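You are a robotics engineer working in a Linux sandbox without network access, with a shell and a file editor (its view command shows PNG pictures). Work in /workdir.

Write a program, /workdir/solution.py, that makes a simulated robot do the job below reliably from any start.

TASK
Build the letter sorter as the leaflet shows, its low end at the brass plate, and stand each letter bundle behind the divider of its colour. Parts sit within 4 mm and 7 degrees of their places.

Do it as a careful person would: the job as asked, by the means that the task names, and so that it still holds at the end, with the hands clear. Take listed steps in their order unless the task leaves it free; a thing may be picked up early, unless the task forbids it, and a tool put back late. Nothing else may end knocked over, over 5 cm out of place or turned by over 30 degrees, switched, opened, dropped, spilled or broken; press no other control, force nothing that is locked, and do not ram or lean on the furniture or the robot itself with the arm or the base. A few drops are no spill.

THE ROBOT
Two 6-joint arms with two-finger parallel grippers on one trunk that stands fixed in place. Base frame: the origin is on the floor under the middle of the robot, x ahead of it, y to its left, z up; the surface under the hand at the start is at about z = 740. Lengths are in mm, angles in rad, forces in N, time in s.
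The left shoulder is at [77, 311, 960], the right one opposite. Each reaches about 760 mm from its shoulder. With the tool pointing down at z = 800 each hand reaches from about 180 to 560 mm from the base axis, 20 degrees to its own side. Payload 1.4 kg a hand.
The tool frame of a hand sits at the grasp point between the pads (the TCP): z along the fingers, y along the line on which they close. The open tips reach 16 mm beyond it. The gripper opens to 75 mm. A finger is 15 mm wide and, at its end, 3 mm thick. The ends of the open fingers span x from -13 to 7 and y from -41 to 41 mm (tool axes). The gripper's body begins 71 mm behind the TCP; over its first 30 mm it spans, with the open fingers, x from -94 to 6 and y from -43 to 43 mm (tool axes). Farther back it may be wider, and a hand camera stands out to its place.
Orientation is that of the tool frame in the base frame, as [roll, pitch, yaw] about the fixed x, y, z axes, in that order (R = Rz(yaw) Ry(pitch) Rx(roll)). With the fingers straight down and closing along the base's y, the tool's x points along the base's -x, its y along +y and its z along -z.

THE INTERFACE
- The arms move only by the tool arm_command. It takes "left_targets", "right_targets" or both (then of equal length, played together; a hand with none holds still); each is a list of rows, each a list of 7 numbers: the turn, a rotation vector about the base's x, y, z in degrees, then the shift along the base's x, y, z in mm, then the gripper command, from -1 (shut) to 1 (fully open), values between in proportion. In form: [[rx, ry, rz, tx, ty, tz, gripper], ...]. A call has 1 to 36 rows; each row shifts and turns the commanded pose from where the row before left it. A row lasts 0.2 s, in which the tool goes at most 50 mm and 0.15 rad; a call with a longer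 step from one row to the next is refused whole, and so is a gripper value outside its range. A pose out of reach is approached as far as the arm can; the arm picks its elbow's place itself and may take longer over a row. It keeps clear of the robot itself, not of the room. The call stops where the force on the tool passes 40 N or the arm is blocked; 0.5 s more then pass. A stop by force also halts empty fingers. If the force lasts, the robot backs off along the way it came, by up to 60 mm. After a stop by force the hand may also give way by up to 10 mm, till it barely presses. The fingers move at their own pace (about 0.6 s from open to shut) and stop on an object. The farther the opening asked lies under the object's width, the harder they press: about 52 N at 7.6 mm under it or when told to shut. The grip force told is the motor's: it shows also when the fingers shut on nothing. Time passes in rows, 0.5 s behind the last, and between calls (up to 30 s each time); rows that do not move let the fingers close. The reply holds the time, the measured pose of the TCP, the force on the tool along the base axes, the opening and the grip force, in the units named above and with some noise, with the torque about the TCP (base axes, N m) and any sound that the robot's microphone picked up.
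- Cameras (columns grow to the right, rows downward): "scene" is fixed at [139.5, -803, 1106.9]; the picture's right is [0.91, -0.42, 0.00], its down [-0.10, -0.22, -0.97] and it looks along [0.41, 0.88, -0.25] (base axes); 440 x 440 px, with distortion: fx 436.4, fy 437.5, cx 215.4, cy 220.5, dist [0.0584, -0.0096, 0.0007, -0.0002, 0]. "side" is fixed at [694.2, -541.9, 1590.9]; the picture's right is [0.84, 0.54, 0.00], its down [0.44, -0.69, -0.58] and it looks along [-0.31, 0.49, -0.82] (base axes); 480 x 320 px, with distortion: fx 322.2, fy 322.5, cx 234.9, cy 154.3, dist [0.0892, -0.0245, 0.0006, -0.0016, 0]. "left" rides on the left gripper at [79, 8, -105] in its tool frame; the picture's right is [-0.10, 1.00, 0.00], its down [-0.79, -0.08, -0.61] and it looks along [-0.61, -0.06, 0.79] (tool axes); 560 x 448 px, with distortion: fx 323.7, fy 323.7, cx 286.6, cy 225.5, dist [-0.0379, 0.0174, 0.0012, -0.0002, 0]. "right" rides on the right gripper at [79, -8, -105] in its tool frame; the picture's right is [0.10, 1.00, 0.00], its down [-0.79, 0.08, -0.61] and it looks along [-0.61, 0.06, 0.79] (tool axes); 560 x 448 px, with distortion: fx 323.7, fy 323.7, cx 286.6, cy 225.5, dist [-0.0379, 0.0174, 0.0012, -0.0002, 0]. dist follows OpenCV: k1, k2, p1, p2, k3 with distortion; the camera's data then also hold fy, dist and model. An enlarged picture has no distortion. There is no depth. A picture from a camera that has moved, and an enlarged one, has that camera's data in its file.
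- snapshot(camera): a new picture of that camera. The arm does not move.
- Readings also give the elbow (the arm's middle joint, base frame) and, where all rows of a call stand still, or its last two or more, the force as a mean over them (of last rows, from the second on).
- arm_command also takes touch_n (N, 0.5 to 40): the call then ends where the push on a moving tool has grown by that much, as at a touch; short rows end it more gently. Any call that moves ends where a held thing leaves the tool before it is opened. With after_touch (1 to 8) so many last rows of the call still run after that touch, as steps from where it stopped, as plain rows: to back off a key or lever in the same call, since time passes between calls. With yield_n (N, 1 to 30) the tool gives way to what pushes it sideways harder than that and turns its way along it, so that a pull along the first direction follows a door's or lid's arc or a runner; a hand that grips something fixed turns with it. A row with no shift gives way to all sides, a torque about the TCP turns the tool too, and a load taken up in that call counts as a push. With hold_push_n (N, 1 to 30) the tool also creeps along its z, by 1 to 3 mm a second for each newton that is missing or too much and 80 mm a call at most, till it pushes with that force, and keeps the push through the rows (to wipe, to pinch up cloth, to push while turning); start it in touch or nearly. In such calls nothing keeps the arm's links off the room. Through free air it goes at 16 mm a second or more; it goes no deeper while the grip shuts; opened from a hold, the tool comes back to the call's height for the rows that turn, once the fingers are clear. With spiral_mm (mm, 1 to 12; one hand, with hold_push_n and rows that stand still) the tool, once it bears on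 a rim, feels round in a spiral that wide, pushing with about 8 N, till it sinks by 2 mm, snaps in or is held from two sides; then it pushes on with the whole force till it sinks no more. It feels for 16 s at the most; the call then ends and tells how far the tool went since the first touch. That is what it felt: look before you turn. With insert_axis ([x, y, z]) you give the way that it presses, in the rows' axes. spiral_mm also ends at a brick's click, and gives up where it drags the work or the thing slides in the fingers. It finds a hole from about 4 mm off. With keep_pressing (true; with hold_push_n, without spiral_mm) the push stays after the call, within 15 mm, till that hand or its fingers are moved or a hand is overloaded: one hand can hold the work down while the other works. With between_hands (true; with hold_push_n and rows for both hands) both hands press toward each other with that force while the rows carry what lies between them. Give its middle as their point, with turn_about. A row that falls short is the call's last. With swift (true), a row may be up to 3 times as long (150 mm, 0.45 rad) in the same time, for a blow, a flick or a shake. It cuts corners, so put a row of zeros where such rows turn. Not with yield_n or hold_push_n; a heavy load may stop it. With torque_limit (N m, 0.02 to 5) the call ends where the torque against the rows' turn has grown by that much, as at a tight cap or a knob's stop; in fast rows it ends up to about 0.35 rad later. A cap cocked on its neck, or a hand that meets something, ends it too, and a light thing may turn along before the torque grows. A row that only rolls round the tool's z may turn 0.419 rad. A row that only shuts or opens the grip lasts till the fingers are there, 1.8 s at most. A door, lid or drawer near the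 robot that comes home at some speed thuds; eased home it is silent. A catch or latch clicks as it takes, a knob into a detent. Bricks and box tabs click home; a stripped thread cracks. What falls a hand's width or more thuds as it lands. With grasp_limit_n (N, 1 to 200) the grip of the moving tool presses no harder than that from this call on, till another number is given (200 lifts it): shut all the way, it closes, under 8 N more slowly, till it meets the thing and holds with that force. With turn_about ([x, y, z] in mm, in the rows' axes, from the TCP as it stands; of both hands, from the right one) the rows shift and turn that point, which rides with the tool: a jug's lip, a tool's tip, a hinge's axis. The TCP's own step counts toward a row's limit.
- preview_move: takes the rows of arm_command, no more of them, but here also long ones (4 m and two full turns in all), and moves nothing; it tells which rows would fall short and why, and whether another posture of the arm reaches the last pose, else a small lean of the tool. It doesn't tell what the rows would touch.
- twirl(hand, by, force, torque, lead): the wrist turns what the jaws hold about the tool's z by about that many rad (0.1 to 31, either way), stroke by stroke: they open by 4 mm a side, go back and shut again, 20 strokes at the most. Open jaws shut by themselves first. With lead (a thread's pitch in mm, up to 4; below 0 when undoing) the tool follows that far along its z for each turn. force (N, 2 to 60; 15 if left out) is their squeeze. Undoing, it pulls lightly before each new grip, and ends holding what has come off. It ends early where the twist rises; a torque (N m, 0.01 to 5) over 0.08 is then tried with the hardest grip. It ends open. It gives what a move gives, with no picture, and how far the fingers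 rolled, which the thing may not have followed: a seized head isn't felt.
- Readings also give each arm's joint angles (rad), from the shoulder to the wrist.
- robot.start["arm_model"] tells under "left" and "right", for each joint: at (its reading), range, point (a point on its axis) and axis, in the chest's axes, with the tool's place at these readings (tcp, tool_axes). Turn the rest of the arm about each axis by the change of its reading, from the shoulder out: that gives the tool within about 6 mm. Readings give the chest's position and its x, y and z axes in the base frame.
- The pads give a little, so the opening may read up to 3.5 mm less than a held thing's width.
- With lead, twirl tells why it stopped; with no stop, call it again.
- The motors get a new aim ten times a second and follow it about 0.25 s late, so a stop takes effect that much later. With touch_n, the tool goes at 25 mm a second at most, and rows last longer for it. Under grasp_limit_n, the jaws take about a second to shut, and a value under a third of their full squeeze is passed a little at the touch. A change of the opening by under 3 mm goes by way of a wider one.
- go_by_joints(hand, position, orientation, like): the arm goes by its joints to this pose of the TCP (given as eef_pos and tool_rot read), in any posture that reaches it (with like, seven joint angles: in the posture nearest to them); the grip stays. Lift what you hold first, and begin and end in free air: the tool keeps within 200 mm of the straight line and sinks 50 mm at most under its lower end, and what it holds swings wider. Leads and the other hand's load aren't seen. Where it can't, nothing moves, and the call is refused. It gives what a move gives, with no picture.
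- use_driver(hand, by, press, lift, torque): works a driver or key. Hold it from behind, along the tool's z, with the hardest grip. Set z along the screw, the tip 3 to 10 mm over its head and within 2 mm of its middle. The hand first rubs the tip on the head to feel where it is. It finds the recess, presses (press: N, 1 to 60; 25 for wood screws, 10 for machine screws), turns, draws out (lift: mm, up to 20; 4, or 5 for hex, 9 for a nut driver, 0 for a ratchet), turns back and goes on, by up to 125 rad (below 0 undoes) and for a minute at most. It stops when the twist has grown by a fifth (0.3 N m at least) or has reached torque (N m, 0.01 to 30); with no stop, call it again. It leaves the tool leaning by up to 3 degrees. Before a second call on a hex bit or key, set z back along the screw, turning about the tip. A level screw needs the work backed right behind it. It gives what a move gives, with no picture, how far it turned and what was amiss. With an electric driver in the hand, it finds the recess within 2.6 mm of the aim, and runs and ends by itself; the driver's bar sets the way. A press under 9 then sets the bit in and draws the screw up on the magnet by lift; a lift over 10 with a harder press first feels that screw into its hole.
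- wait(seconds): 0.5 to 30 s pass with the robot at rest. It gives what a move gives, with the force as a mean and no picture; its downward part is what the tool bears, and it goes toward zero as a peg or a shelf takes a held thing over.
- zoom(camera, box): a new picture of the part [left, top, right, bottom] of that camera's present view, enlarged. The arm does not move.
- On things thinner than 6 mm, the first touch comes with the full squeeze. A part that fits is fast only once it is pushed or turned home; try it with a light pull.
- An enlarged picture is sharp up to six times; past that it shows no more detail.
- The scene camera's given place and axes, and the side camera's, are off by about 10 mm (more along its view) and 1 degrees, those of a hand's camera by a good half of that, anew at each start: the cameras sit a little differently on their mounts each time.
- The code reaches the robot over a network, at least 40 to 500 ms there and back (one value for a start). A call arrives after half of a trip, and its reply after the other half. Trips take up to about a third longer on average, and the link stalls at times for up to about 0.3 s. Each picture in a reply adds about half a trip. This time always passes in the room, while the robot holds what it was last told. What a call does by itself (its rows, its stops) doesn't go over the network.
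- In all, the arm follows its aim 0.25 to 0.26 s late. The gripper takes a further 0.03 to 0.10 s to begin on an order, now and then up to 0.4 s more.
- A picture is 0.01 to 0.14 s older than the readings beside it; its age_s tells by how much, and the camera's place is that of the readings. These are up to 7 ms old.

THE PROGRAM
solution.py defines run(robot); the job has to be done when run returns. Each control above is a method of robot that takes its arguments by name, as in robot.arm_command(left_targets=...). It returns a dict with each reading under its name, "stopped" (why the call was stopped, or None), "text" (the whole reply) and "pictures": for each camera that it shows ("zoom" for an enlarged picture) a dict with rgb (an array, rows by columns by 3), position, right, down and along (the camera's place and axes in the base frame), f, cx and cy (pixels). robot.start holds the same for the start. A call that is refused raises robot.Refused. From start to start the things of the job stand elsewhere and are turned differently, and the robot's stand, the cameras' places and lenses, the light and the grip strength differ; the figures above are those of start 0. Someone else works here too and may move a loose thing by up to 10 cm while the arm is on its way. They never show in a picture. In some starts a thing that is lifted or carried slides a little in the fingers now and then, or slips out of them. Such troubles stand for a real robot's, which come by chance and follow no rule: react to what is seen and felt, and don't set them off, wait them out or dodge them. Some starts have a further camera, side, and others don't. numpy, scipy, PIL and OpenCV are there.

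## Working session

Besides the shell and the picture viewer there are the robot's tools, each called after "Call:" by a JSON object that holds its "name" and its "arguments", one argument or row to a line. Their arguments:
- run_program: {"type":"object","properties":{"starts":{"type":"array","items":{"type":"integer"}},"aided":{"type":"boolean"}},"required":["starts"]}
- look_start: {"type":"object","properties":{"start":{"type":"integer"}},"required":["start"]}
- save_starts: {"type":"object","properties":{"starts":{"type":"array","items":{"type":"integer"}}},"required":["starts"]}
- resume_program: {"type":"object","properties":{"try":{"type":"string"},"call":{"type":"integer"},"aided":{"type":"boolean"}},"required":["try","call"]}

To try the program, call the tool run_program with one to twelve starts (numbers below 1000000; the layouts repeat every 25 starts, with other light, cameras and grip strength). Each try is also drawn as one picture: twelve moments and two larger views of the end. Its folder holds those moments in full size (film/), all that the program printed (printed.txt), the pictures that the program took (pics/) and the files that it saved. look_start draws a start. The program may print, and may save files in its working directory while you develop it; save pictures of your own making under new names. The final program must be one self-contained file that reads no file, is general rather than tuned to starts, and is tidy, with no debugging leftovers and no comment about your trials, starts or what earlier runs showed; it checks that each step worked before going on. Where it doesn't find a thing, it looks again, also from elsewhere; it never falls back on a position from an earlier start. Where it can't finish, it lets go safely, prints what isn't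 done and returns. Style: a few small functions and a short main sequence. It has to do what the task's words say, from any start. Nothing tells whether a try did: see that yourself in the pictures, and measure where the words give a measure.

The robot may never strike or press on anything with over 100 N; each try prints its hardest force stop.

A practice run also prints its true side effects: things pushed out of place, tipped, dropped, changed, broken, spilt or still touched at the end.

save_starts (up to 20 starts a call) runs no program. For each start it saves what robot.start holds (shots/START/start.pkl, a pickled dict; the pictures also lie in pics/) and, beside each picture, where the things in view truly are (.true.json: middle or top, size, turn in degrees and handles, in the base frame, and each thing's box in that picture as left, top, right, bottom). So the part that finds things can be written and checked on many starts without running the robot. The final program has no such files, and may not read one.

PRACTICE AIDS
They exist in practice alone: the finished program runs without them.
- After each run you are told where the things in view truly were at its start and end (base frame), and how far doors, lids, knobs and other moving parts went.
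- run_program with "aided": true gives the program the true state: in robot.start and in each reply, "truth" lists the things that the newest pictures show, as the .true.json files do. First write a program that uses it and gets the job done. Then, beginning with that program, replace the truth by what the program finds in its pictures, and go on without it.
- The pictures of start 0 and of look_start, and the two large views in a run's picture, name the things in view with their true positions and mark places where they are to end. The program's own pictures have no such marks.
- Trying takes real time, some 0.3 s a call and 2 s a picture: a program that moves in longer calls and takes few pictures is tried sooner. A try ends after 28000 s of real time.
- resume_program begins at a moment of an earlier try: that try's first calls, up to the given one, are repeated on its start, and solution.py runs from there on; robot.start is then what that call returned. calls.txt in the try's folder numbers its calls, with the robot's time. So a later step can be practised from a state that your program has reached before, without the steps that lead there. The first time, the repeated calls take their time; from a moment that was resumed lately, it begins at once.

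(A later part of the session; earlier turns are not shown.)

Call:
{"name": "run_program", "arguments": {
  "starts": [301,302,303,304,305,306,307,308,309,311,312,323],
  "aided": true
}}

```text
start 301: the program ran to its end; ended at 822 s after 439 calls; force stops 0; side effects: none; picture: runs/053_start301/film.png
truly, at the start (base frame, mm): sorter plinth middle [506.0, 22.0, 752.0], turned -76.0 degrees; stepped rail middle [584.0, 269.0, 797.0], turned -105.0 degrees; stepped rail middle [619.0, 259.0, 797.0], turned -105.0 degrees; green divider middle [512.0, 288.0, 794.0], turned -105.0 degrees; yellow divider middle [405.0, 318.0, 794.0], turned -105.0 degrees; red divider middle [548.0, 279.0, 794.0], turned -105.0 degrees; blue divider middle [441.0, 308.0, 794.0], turned -105.0 degrees; black divider middle [477.0, 298.0, 794.0], turned -105.0 degrees; green letter bundle middle [570.0, -282.0, 793.0], turned -109.0 degrees; yellow letter bundle middle [460.0, -244.0, 793.0], turned -109.0 degrees; red letter bundle middle [625.0, -301.0, 793.0], turned -109.0 degrees; blue letter bundle middle [515.0, -263.0, 793.0], turned -109.0 degrees; letter holder middle [542.0, -273.0, 753.0], turned -109.0 degrees; board holder middle [512.0, 288.0, 751.0], turned -105.0 degrees
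truly, at the end (base frame, mm): sorter plinth middle [406.0, 7.0, 752.0], turned -87.0 degrees; stepped rail middle [409.0, -43.0, 799.0], turned 3.0 degrees; stepped rail middle [404.0, 57.0, 799.0], turned 3.0 degrees; green divider middle [327.0, 1.0, 812.0], turned -86.0 degrees; yellow divider middle [366.0, 4.0, 826.0], turned -87.0 degrees; red divider middle [406.0, 7.0, 840.0], turned -87.0 degrees; blue divider middle [446.0, 9.0, 854.0], turned -87.0 degrees; black divider middle [486.0, 11.0, 868.0], turned 93.0 degrees; green letter bundle middle [347.0, 2.0, 851.0], turned -87.0 degrees; yellow letter bundle middle [385.0, 5.0, 865.0], turned -86.0 degrees; red letter bundle middle [426.0, 8.0, 879.0], turned -86.0 degrees; blue letter bundle middle [467.0, 10.0, 893.0], turned -86.0 degrees; board holder middle [515.0, 291.0, 751.0], turned -106.0 degrees; letter holder middle [521.0, -272.0, 753.0], turned -110.0 degrees
Trouble: the letter holder is not where it was.
The sorter is built and filled.
calls 439 t 822.0 cpu 186

start 302: the program ran to its end; ended at 1161 s after 614 calls; force stops 0; side effects: none; picture: runs/053_start302/film.png
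truly, at the start (base frame, mm): sorter plinth middle [535.0, -122.0, 752.0], turned -92.0 degrees; stepped rail middle [594.0, 127.0, 797.0], turned -106.0 degrees; stepped rail middle [630.0, 117.0, 797.0], turned -106.0 degrees; green divider middle [523.0, 148.0, 794.0], turned -106.0 degrees; yellow divider middle [417.0, 180.0, 794.0], turned -106.0 degrees; red divider middle [559.0, 138.0, 794.0], turned -106.0 degrees; blue divider middle [452.0, 169.0, 794.0], turned -106.0 degrees; black divider middle [488.0, 159.0, 794.0], turned -106.0 degrees; green letter bundle middle [578.0, -326.0, 793.0], turned -86.0 degrees; yellow letter bundle middle [463.0, -334.0, 793.0], turned -86.0 degrees; red letter bundle middle [636.0, -321.0, 793.0], turned -86.0 degrees; blue letter bundle middle [520.0, -330.0, 793.0], turned -86.0 degrees; letter holder middle [549.0, -328.0, 753.0], turned -86.0 degrees
truly, at the end (base frame, mm): sorter plinth middle [444.0, -45.0, 752.0], turned -91.0 degrees; stepped rail middle [444.0, -95.0, 799.0], turned -1.0 degrees; stepped rail middle [446.0, 5.0, 799.0], turned -1.0 degrees; green divider middle [365.0, -44.0, 812.0], turned 89.0 degrees; yellow divider middle [404.0, -45.0, 826.0], turned -91.0 degrees; red divider middle [444.0, -46.0, 840.0], turned -91.0 degrees; blue divider middle [485.0, -46.0, 854.0], turned 89.0 degrees; black divider middle [527.0, -47.0, 868.0], turned 89.0 degrees; green letter bundle middle [384.0, -45.0, 851.0], turned -91.0 degrees; yellow letter bundle middle [424.0, -45.0, 865.0], turned -91.0 degrees; red letter bundle middle [464.0, -46.0, 879.0], turned 90.0 degrees; blue letter bundle middle [504.0, -46.0, 893.0], turned 89.0 degrees; letter holder middle [547.0, -326.0, 753.0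], turned -87.0 degrees; board holder middle [546.0, 176.0, 751.0], turned -101.0 degrees
DROP 326 [('green divider', array([498., 248., 830.]))] stopped in row 10 
Trouble: the left hand was stopped in row 10 (left hand): the held thing left the tool.
The sorter is built and filled.
calls 614 t 1160.8 cpu 246

start 303: the program ran to its end; ended at 1004 s after 519 calls; force stops 0; side effects: none; picture: runs/053_start303/film.png
truly, at the start (base frame, mm): sorter plinth middle [468.0, -5.0, 752.0], turned -178.0 degrees; stepped rail middle [567.0, 322.0, 797.0], turned -67.0 degrees; stepped rail middle [601.0, 336.0, 797.0], turned -67.0 degrees; green divider middle [499.0, 293.0, 794.0], turned -67.0 degrees; yellow divider middle [397.0, 249.0, 794.0], turned -67.0 degrees; red divider middle [533.0, 307.0, 794.0], turned -67.0 degrees; blue divider middle [431.0, 264.0, 794.0], turned -67.0 degrees; black divider middle [465.0, 278.0, 794.0], turned -67.0 degrees; green letter bundle middle [536.0, -259.0, 793.0], turned -83.0 degrees; yellow letter bundle middle [421.0, -274.0, 793.0], turned -83.0 degrees; red letter bundle middle [594.0, -251.0, 793.0], turned -83.0 degrees; blue letter bundle middle [479.0, -266.0, 793.0], turned -83.0 degrees; letter holder middle [507.0, -262.0, 753.0], turned -83.0 degrees; board holder middle [499.0, 293.0, 751.0], turned -67.0 degrees
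truly, at the end (base frame, mm): sorter plinth middle [377.0, -7.0, 752.0], turned -178.0 degrees; stepped rail middle [326.0, -10.0, 799.0], turned -88.0 degrees; stepped rail middle [427.0, -6.0, 799.0], turned -88.0 degrees; green divider middle [373.0, 72.0, 812.0], turned -178.0 degrees; yellow divider middle [374.0, 32.0, 826.0], turned 2.0 degrees; red divider middle [376.0, -8.0, 840.0], turned -178.0 degrees; blue divider middle [378.0, -48.0, 854.0], turned 2.0 degrees; black divider middle [380.0, -88.0, 868.0], turned 2.0 degrees; green letter bundle middle [375.0, 52.0, 851.0], turned -178.0 degrees; yellow letter bundle middle [376.0, 12.0, 865.0], turned -178.0 degrees; red letter bundle middle [376.0, -26.0, 879.0], turned -177.0 degrees; blue letter bundle middle [379.0, -66.0, 893.0], turned -177.0 degrees; board holder middle [499.0, 289.0, 751.0], turned -69.0 degrees; letter holder middle [509.0, -264.0, 753.0], turned -84.0 degrees
Trouble: the red divider has not stayed in its place.
Trouble: the red divider has not gone in.
Trouble: the red divider has not stayed in its place.
The sorter is built and filled.
calls 519 t 1004.2 cpu 283

start 304: the program ran to its end; ended at 726 s after 421 calls; force stops 0; side effects: none; picture: runs/053_start304/film.png
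truly, at the start (base frame, mm): sorter plinth middle [503.0, -69.0, 752.0], turned -85.0 degrees; stepped rail middle [549.0, 176.0, 797.0], turned -99.0 degrees; stepped rail middle [586.0, 170.0, 797.0], turned -99.0 degrees; green divider middle [476.0, 188.0, 794.0], turned -99.0 degrees; yellow divider middle [366.0, 205.0, 794.0], turned -99.0 degrees; red divider middle [513.0, 182.0, 794.0], turned -99.0 degrees; blue divider middle [403.0, 199.0, 794.0], turned -99.0 degrees; black divider middle [439.0, 193.0, 794.0], turned -99.0 degrees; green letter bundle middle [523.0, -321.0, 793.0], turned -88.0 degrees; yellow letter bundle middle [407.0, -325.0, 793.0], turned -88.0 degrees; red letter bundle middle [581.0, -318.0, 793.0], turned -88.0 degrees; blue letter bundle middle [465.0, -323.0, 793.0], turned -88.0 degrees; letter holder middle [494.0, -322.0, 753.0], turned -88.0 degrees; board holder middle [476.0, 188.0, 751.0], turned -99.0 degrees
truly, at the end (base frame, mm): sorter plinth middle [391.0, -27.0, 752.0], turned -96.0 degrees; stepped rail middle [387.0, -77.0, 799.0], turned -6.0 degrees; stepped rail middle [397.0, 23.0, 799.0], turned -6.0 degrees; green divider middle [312.0, -20.0, 812.0], turned -96.0 degrees; yellow divider middle [352.0, -24.0, 826.0], turned -96.0 degrees; red divider middle [391.0, -27.0, 840.0], turned -96.0 degrees; blue divider middle [431.0, -32.0, 854.0], turned -96.0 degrees; black divider middle [471.0, -35.0, 868.0], turned -96.0 degrees; green letter bundle middle [332.0, -21.0, 851.0], turned -96.0 degrees; yellow letter bundle middle [371.0, -26.0, 865.0], turned -96.0 degrees; red letter bundle middle [413.0, -30.0, 879.0], turned 84.0 degrees; blue letter bundle middle [452.0, -33.0, 893.0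], turned -96.0 degrees; letter holder middle [499.0, -320.0, 753.0], turned -88.0 degrees; board holder middle [481.0, 184.0, 751.0], turned -99.0 degrees
The sorter is built and filled.
calls 421 t 725.9 cpu 94

start 305: the program ran to its end; ended at 782 s after 429 calls; force stops 0; side effects: none; picture: runs/053_start305/film.png
truly, at the start (base frame, mm): sorter plinth middle [447.0, -93.0, 752.0], turned -98.0 degrees; stepped rail middle [562.0, 157.0, 797.0], turned -104.0 degrees; stepped rail middle [598.0, 148.0, 797.0], turned -104.0 degrees; green divider middle [490.0, 174.0, 794.0], turned -104.0 degrees; yellow divider middle [382.0, 200.0, 794.0], turned -104.0 degrees; red divider middle [526.0, 165.0, 794.0], turned -104.0 degrees; blue divider middle [418.0, 192.0, 794.0], turned -104.0 degrees; black divider middle [454.0, 183.0, 794.0], turned -104.0 degrees; green letter bundle middle [554.0, -312.0, 793.0], turned -86.0 degrees; yellow letter bundle middle [438.0, -320.0, 793.0], turned -86.0 degrees; red letter bundle middle [612.0, -307.0, 793.0], turned -86.0 degrees; blue letter bundle middle [496.0, -316.0, 793.0], turned -86.0 degrees; letter holder middle [525.0, -314.0, 753.0], turned -86.0 degrees; board holder middle [490.0, 174.0, 751.0], turned -104.0 degrees
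truly, at the end (base frame, mm): sorter plinth middle [399.0, -52.0, 752.0], turned -99.0 degrees; stepped rail middle [391.0, -101.0, 799.0], turned -9.0 degrees; stepped rail middle [406.0, -2.0, 799.0], turned -9.0 degrees; green divider middle [320.0, -40.0, 812.0], turned -99.0 degrees; yellow divider middle [359.0, -45.0, 826.0], turned -99.0 degrees; red divider middle [399.0, -51.0, 840.0], turned -99.0 degrees; blue divider middle [438.0, -58.0, 854.0], turned -99.0 degrees; black divider middle [478.0, -64.0, 868.0], turned -99.0 degrees; green letter bundle middle [340.0, -42.0, 851.0], turned -99.0 degrees; yellow letter bundle middle [379.0, -49.0, 865.0], turned -99.0 degrees; red letter bundle middle [420.0, -54.0, 879.0], turned -99.0 degrees; blue letter bundle middle [458.0, -61.0, 893.0], turned -99.0 degrees; letter holder middle [531.0, -315.0, 753.0], turned -86.0 degrees; board holder middle [493.0, 162.0, 751.0], turned -103.0 degrees
The sorter is built and filled.
calls 429 t 781.6 cpu 173

start 306: the program ran to its end; ended at 711 s after 395 calls; force stops 0; side effects: none; picture: runs/053_start306/film.png
truly, at the start (base frame, mm): sorter plinth middle [442.0, -72.0, 752.0], turned -88.0 degrees; stepped rail middle [606.0, 155.0, 797.0], turned -97.0 degrees; stepped rail middle [642.0, 151.0, 797.0], turned -97.0 degrees; green divider middle [532.0, 165.0, 794.0], turned -97.0 degrees; yellow divider middle [422.0, 179.0, 794.0], turned -97.0 degrees; red divider middle [569.0, 160.0, 794.0], turned -97.0 degrees; blue divider middle [459.0, 174.0, 794.0], turned -97.0 degrees; black divider middle [496.0, 170.0, 794.0], turned -97.0 degrees; green letter bundle middle [491.0, -310.0, 793.0], turned -107.0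 degrees; yellow letter bundle middle [380.0, -276.0, 793.0], turned -107.0 degrees; red letter bundle middle [546.0, -328.0, 793.0], turned -107.0 degrees; blue letter bundle middle [435.0, -293.0, 793.0], turned -107.0 degrees; letter holder middle [463.0, -302.0, 753.0], turned -107.0 degrees; board holder middle [532.0, 165.0, 751.0], turned -97.0 degrees
truly, at the end (base frame, mm): sorter plinth middle [385.0, -45.0, 752.0], turned -87.0 degrees; stepped rail middle [388.0, -95.0, 799.0], turned 3.0 degrees; stepped rail middle [383.0, 6.0, 799.0], turned 3.0 degrees; green divider middle [306.0, -48.0, 812.0], turned -87.0 degrees; yellow divider middle [345.0, -46.0, 826.0], turned -87.0 degrees; red divider middle [385.0, -45.0, 840.0], turned -87.0 degrees; blue divider middle [425.0, -42.0, 854.0], turned -87.0 degrees; black divider middle [465.0, -40.0, 868.0], turned -87.0 degrees; green letter bundle middle [326.0, -47.0, 851.0], turned -87.0 degrees; yellow letter bundle middle [365.0, -46.0, 865.0], turned -87.0 degrees; red letter bundle middle [406.0, -44.0, 879.0], turned -88.0 degrees; blue letter bundle middle [445.0, -39.0, 893.0], turned -87.0 degrees; letter holder middle [463.0, -302.0, 753.0], turned -107.0 degrees; board holder middle [533.0, 166.0, 751.0], turned -96.0 degrees
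The sorter is built and filled.
calls 395 t 710.6 cpu 142

start 307: the program ran to its end; ended at 758 s after 437 calls; force stops 0; side effects: none; picture: runs/053_start307/film.png
truly, at the start (base frame, mm): sorter plinth middle [504.0, -29.0, 752.0], turned -95.0 degrees; stepped rail middle [526.0, 211.0, 797.0], turned -88.0 degrees; stepped rail middle [563.0, 212.0, 797.0], turned -88.0 degrees; green divider middle [452.0, 209.0, 794.0], turned -88.0 degrees; yellow divider middle [341.0, 206.0, 794.0], turned -88.0 degrees; red divider middle [489.0, 210.0, 794.0], turned -88.0 degrees; blue divider middle [378.0, 207.0, 794.0], turned -88.0 degrees; black divider middle [415.0, 208.0, 794.0], turned -88.0 degrees; green letter bundle middle [568.0, -279.0, 793.0], turned -104.0 degrees; yellow letter bundle middle [455.0, -252.0, 793.0], turned -104.0 degrees; red letter bundle middle [624.0, -293.0, 793.0], turned -104.0 degrees; blue letter bundle middle [512.0, -265.0, 793.0], turned -104.0 degrees; board holder middle [452.0, 209.0, 751.0], turned -88.0 degrees; letter holder middle [540.0, -272.0, 753.0], turned -104.0 degrees
truly, at the end (base frame, mm): sorter plinth middle [398.0, -28.0, 752.0], turned -94.0 degrees; stepped rail middle [395.0, -78.0, 799.0], turned -4.0 degrees; stepped rail middle [402.0, 22.0, 799.0], turned -4.0 degrees; green divider middle [318.0, -22.0, 812.0], turned -94.0 degrees; yellow divider middle [358.0, -26.0, 826.0], turned -94.0 degrees; red divider middle [398.0, -28.0, 840.0], turned -94.0 degrees; blue divider middle [438.0, -31.0, 854.0], turned -94.0 degrees; black divider middle [478.0, -34.0, 868.0], turned -94.0 degrees; green letter bundle middle [338.0, -24.0, 851.0], turned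 -94.0 degrees; yellow letter bundle middle [378.0, -27.0, 865.0], turned -94.0 degrees; red letter bundle middle [418.0, -30.0, 879.0], turned -94.0 degrees; blue letter bundle middle [458.0, -32.0, 893.0], turned -94.0 degrees; board holder middle [452.0, 209.0, 751.0], turned -88.0 degrees; letter holder middle [538.0, -272.0, 753.0], turned -104.0 degrees
Trouble: the plinth is not where it was.
Trouble: the first rail has not gone in.
Trouble: the first rail has not gone in.
Trouble: the first rail has not gone in.
The sorter is built and filled.
calls 437 t 758.1 cpu 103

start 308: the program ran to its end; ended at 921 s after 539 calls; force stops 0; side effects: none; picture: runs/053_start308/film.png
truly, at the start (base frame, mm): sorter plinth middle [482.0, 7.0, 752.0], turned -89.0 degrees; stepped rail middle [540.0, 235.0, 797.0], turned -102.0 degrees; stepped rail middle [576.0, 227.0, 797.0], turned -102.0 degrees; green divider middle [468.0, 250.0, 794.0], turned -102.0 degrees; yellow divider middle [359.0, 274.0, 794.0], turned -102.0 degrees; red divider middle [504.0, 243.0, 794.0], turned -102.0 degrees; blue divider middle [395.0, 266.0, 794.0], turned -102.0 degrees; black divider middle [431.0, 258.0, 794.0], turned -102.0 degrees; green letter bundle middle [560.0, -229.0, 793.0], turned -73.0 degrees; yellow letter bundle middle [449.0, -263.0, 793.0], turned -73.0 degrees; red letter bundle middle [616.0, -213.0, 793.0], turned -73.0 degrees; blue letter bundle middle [505.0, -246.0, 793.0], turned -73.0 degrees; letter holder middle [533.0, -238.0, 753.0], turned -73.0 degrees; board holder middle [468.0, 250.0, 751.0], turned -102.0 degrees
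truly, at the end (base frame, mm): sorter plinth middle [381.0, -11.0, 752.0], turned -89.0 degrees; stepped rail middle [383.0, -61.0, 799.0], turned 1.0 degrees; stepped rail middle [381.0, 39.0, 799.0], turned 1.0 degrees; green divider middle [302.0, -13.0, 812.0], turned -89.0 degrees; yellow divider middle [342.0, -12.0, 826.0], turned -89.0 degrees; red divider middle [382.0, -11.0, 840.0], turned -89.0 degrees; blue divider middle [422.0, -10.0, 854.0], turned -89.0 degrees; black divider middle [462.0, -9.0, 868.0], turned -89.0 degrees; green letter bundle middle [322.0, -11.0, 851.0], turned -89.0 degrees; yellow letter bundle middle [363.0, -11.0, 865.0], turned -89.0 degrees; red letter bundle middle [404.0, -11.0, 879.0], turned 91.0 degrees; blue letter bundle middle [443.0, -8.0, 893.0], turned 91.0 degrees; board holder middle [445.0, 253.0, 751.0], turned -103.0 degrees; letter holder middle [534.0, -236.0, 753.0], turned -72.0 degrees
Trouble: the first rail has not gone in.
Trouble: the blue bundle has not gone in.
Trouble: the blue bundle has not gone in.
Trouble: the blue bundle has not gone in.
Trouble: the blue bundle has not gone in.
The sorter is built and filled.
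calls 539 t 920.5 cpu 150

start 309: the program ran to its end; ended at 752 s after 359 calls; force stops 0; side effects: none; picture: runs/053_start309/film.png
truly, at the start (base frame, mm): sorter plinth middle [435.0, -90.0, 752.0], turned -98.0 degrees; stepped rail middle [507.0, 161.0, 797.0], turned -107.0 degrees; stepped rail middle [542.0, 150.0, 797.0], turned -107.0 degrees; green divider middle [436.0, 182.0, 794.0], turned -107.0 degrees; yellow divider middle [330.0, 215.0, 794.0], turned -107.0 degrees; red divider middle [471.0, 172.0, 794.0], turned -107.0 degrees; blue divider middle [365.0, 204.0, 794.0], turned -107.0 degrees; black divider middle [401.0, 193.0, 794.0], turned -107.0 degrees; green letter bundle middle [434.0, -332.0, 793.0], turned -98.0 degrees; yellow letter bundle middle [319.0, -316.0, 793.0], turned -98.0 degrees; red letter bundle middle [491.0, -340.0, 793.0], turned -98.0 degrees; blue letter bundle middle [376.0, -324.0, 793.0], turned -98.0 degrees; letter holder middle [405.0, -328.0, 753.0], turned -98.0 degrees; board holder middle [436.0, 182.0, 751.0], turned -107.0 degrees
truly, at the end (base frame, mm): sorter plinth middle [363.0, -59.0, 752.0], turned -90.0 degrees; stepped rail middle [363.0, -110.0, 799.0], turned 0.0 degrees; stepped rail middle [363.0, -10.0, 799.0], turned 0.0 degrees; green divider middle [283.0, -60.0, 812.0], turned -90.0 degrees; yellow divider middle [323.0, -59.0, 826.0], turned -90.0 degrees; red divider middle [363.0, -60.0, 840.0], turned -90.0 degrees; blue divider middle [403.0, -59.0, 854.0], turned -90.0 degrees; black divider middle [443.0, -59.0, 868.0], turned -90.0 degrees; green letter bundle middle [303.0, -60.0, 851.0], turned -90.0 degrees; yellow letter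 bundle middle [343.0, -60.0, 865.0], turned -90.0 degrees; red letter bundle middle [384.0, -60.0, 879.0], turned -90.0 degrees; blue letter bundle middle [424.0, -59.0, 893.0], turned -90.0 degrees; letter holder middle [405.0, -328.0, 753.0], turned -98.0 degrees; board holder middle [436.0, 182.0, 751.0], turned -107.0 degrees
Trouble: the plinth is not where it was.
The sorter is built and filled.
calls 359 t 751.5 cpu 144

start 311: the program ran to its end; ended at 723 s after 451 calls; force stops 0; side effects: none; picture: runs/053_start311/film.png
truly, at the start (base frame, mm): sorter plinth middle [517.0, -47.0, 752.0], turned -99.0 degrees; stepped rail middle [593.0, 224.0, 797.0], turned -106.0 degrees; stepped rail middle [629.0, 214.0, 797.0], turned -106.0 degrees; green divider middle [522.0, 244.0, 794.0], turned -106.0 degrees; yellow divider middle [415.0, 275.0, 794.0], turned -106.0 degrees; red divider middle [558.0, 234.0, 794.0], turned -106.0 degrees; blue divider middle [451.0, 265.0, 794.0], turned -106.0 degrees; black divider middle [486.0, 255.0, 794.0], turned -106.0 degrees; green letter bundle middle [546.0, -274.0, 793.0], turned -96.0 degrees; yellow letter bundle middle [431.0, -261.0, 793.0], turned -96.0 degrees; red letter bundle middle [604.0, -280.0, 793.0], turned -96.0 degrees; blue letter bundle middle [489.0, -267.0, 793.0], turned -96.0 degrees; letter holder middle [517.0, -271.0, 753.0], turned -96.0 degrees; board holder middle [522.0, 244.0, 751.0], turned -106.0 degrees
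truly, at the end (base frame, mm): sorter plinth middle [395.0, -32.0, 752.0], turned -89.0 degrees; stepped rail middle [396.0, -82.0, 799.0], turned 1.0 degrees; stepped rail middle [394.0, 18.0, 799.0], turned 1.0 degrees; green divider middle [315.0, -34.0, 812.0], turned -89.0 degrees; yellow divider middle [355.0, -33.0, 826.0], turned -89.0 degrees; red divider middle [395.0, -31.0, 840.0], turned -89.0 degrees; blue divider middle [435.0, -31.0, 854.0], turned -89.0 degrees; black divider middle [475.0, -30.0, 868.0], turned 91.0 degrees; green letter bundle middle [336.0, -33.0, 851.0], turned -89.0 degrees; yellow letter bundle middle [375.0, -33.0, 865.0], turned -89.0 degrees; red letter bundle middle [415.0, -31.0, 879.0], turned -89.0 degrees; blue letter bundle middle [456.0, -30.0, 893.0], turned -89.0 degrees; letter holder middle [522.0, -273.0, 753.0], turned -98.0 degrees; board holder middle [529.0, 235.0, 751.0], turned -106.0 degrees
Trouble: the first rail has not gone in.
The sorter is built and filled.
calls 451 t 723.3 cpu 114

start 312: the program ran to its end; ended at 951 s after 498 calls; force stops 0; side effects: none; picture: runs/053_start312/film.png
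truly, at the start (base frame, mm): sorter plinth middle [494.0, -69.0, 752.0], turned 179.0 degrees; stepped rail middle [652.0, 210.0, 797.0], turned -97.0 degrees; stepped rail middle [689.0, 205.0, 797.0], turned -97.0 degrees; green divider middle [579.0, 219.0, 794.0], turned -97.0 degrees; yellow divider middle [469.0, 232.0, 794.0], turned -97.0 degrees; red divider middle [616.0, 214.0, 794.0], turned -97.0 degrees; blue divider middle [505.0, 228.0, 794.0], turned -97.0 degrees; black divider middle [542.0, 223.0, 794.0], turned -97.0 degrees; green letter bundle middle [579.0, -292.0, 793.0], turned -75.0 degrees; yellow letter bundle middle [467.0, -321.0, 793.0], turned -75.0 degrees; red letter bundle middle [635.0, -277.0, 793.0], turned -75.0 degrees; blue letter bundle middle [523.0, -307.0, 793.0], turned -75.0 degrees; letter holder middle [551.0, -299.0, 753.0], turned -75.0 degrees
truly, at the end (base frame, mm): sorter plinth middle [436.0, -90.0, 752.0], turned -180.0 degrees; stepped rail middle [386.0, -90.0, 799.0], turned -90.0 degrees; stepped rail middle [486.0, -90.0, 799.0], turned -90.0 degrees; green divider middle [436.0, -10.0, 812.0], turned -180.0 degrees; yellow divider middle [437.0, -49.0, 826.0], turned -180.0 degrees; red divider middle [436.0, -90.0, 840.0], turned 0.0 degrees; blue divider middle [436.0, -129.0, 854.0], turned 0.0 degrees; black divider middle [436.0, -171.0, 868.0], turned 0.0 degrees; green letter bundle middle [435.0, -29.0, 851.0], turned -180.0 degrees; yellow letter bundle middle [436.0, -70.0, 865.0], turned -180.0 degrees; red letter bundle middle [436.0, -108.0, 879.0], turned -180.0 degrees; blue letter bundle middle [435.0, -150.0, 893.0], turned -180.0 degrees; letter holder middle [547.0, -298.0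, 753.0], turned -75.0 degrees; board holder middle [581.0, 222.0, 751.0], turned -95.0 degrees
The sorter is built and filled.
calls 498 t 950.5 cpu 143

start 323: the program ran to its end; ended at 968 s after 542 calls; force stops 0; side effects: none; picture: runs/053_start323/film.png
truly, at the start (base frame, mm): sorter plinth middle [589.0, -65.0, 752.0], turned 82.0 degrees; stepped rail middle [604.0, 219.0, 797.0], turned -103.0 degrees; stepped rail middle [640.0, 211.0, 797.0], turned -103.0 degrees; green divider middle [532.0, 236.0, 794.0], turned -103.0 degrees; yellow divider middle [424.0, 261.0, 794.0], turned -103.0 degrees; red divider middle [568.0, 227.0, 794.0], turned -103.0 degrees; blue divider middle [460.0, 253.0, 794.0], turned -103.0 degrees; black divider middle [496.0, 244.0, 794.0], turned -103.0 degrees; green letter bundle middle [549.0, -320.0, 793.0], turned -89.0 degrees; yellow letter bundle middle [433.0, -322.0, 793.0], turned -89.0 degrees; red letter bundle middle [607.0, -319.0, 793.0], turned -89.0 degrees; blue letter bundle middle [491.0, -321.0, 793.0], turned -89.0 degrees; letter holder middle [520.0, -321.0, 753.0], turned -89.0 degrees; board holder middle [532.0, 236.0, 751.0], turned -103.0 degrees
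truly, at the end (base frame, mm): sorter plinth middle [442.0, -34.0, 752.0], turned 91.0 degrees; stepped rail middle [442.0, 16.0, 799.0], turned -179.0 degrees; stepped rail middle [442.0, -84.0, 799.0], turned -179.0 degrees; green divider middle [522.0, -34.0, 812.0], turned 90.0 degrees; yellow divider middle [482.0, -33.0, 826.0], turned 90.0 degrees; red divider middle [442.0, -34.0, 840.0], turned 90.0 degrees; blue divider middle [402.0, -34.0, 854.0], turned 90.0 degrees; black divider middle [362.0, -35.0, 868.0], turned 90.0 degrees; green letter bundle middle [503.0, -32.0, 851.0], turned 90.0 degrees; yellow letter bundle middle [461.0, -32.0, 865.0], turned 90.0 degrees; red letter bundle middle [422.0, -37.0, 879.0], turned 89.0 degrees; blue letter bundle middle [382.0, -34.0, 893.0], turned 90.0 degrees; board holder middle [536.0, 251.0, 751.0], turned -103.0 degrees; letter holder middle [525.0, -316.0, 753.0], turned -88.0 degrees
The sorter is built and filled.
calls 542 t 967.5 cpu 118
```

```bash
cd /workdir; ls; ls runs | tail -30; wc -l src/*.py; cat dev/build.sh; diff -r src dev/src_052
```

```text
__pycache__
dev
pics
runs
shots
solution.py
src
start0
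051_start19
051_start22
051_start23
051_start3
051_start7
051_start8
052_start163
052_start164
052_start165
052_start166
052_start167
052_start168
052_start169
052_start170
052_start171
052_start172
052_start174
052_start175
053_start301
053_start302
053_start303
053_start304
053_start305
053_start306
053_start307
053_start308
053_start309
053_start311
053_start312
053_start323
  248 src/a_geom.py
  198 src/b_vision.py
  168 src/c_hand.py
  105 src/d_scene.py
  220 src/e_see.py
  158 src/f_plan.py
  224 src/g_handle.py
  339 src/h_fetch.py
  114 src/i_job.py
 1774 total
#!/bin/bash
# usage: build.sh extra files...
cd /workdir
cat src/[a-z]_*.py > solution.py
for f in "$@"; do echo >> solution.py; echo >> solution.py; cat dev/$f.py >> solution.py; done
python3 -m py_compile solution.py && wc -l solution.py
diff -r src/g_handle.py dev/src_052/g_handle.py
114,115c114
<     searches = [(radii, False, 0) for radii in ((), (6, 4), (18, 6, 4), (50, 12, 4))]
<     for radii, slid, swing in searches + [((70, 16, 4), True, swing) for swing in (0, 18, -18, 36, -36)]:
---
>     for radii, slid in (((), 0), ((6, 4), 0), ((18, 6, 4), 0), ((50, 12, 4), 0), ((70, 16, 4), 1)):
117d115
<         part.T = hand.T @ pose(turn=swing * Y) @ hand.hold
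```

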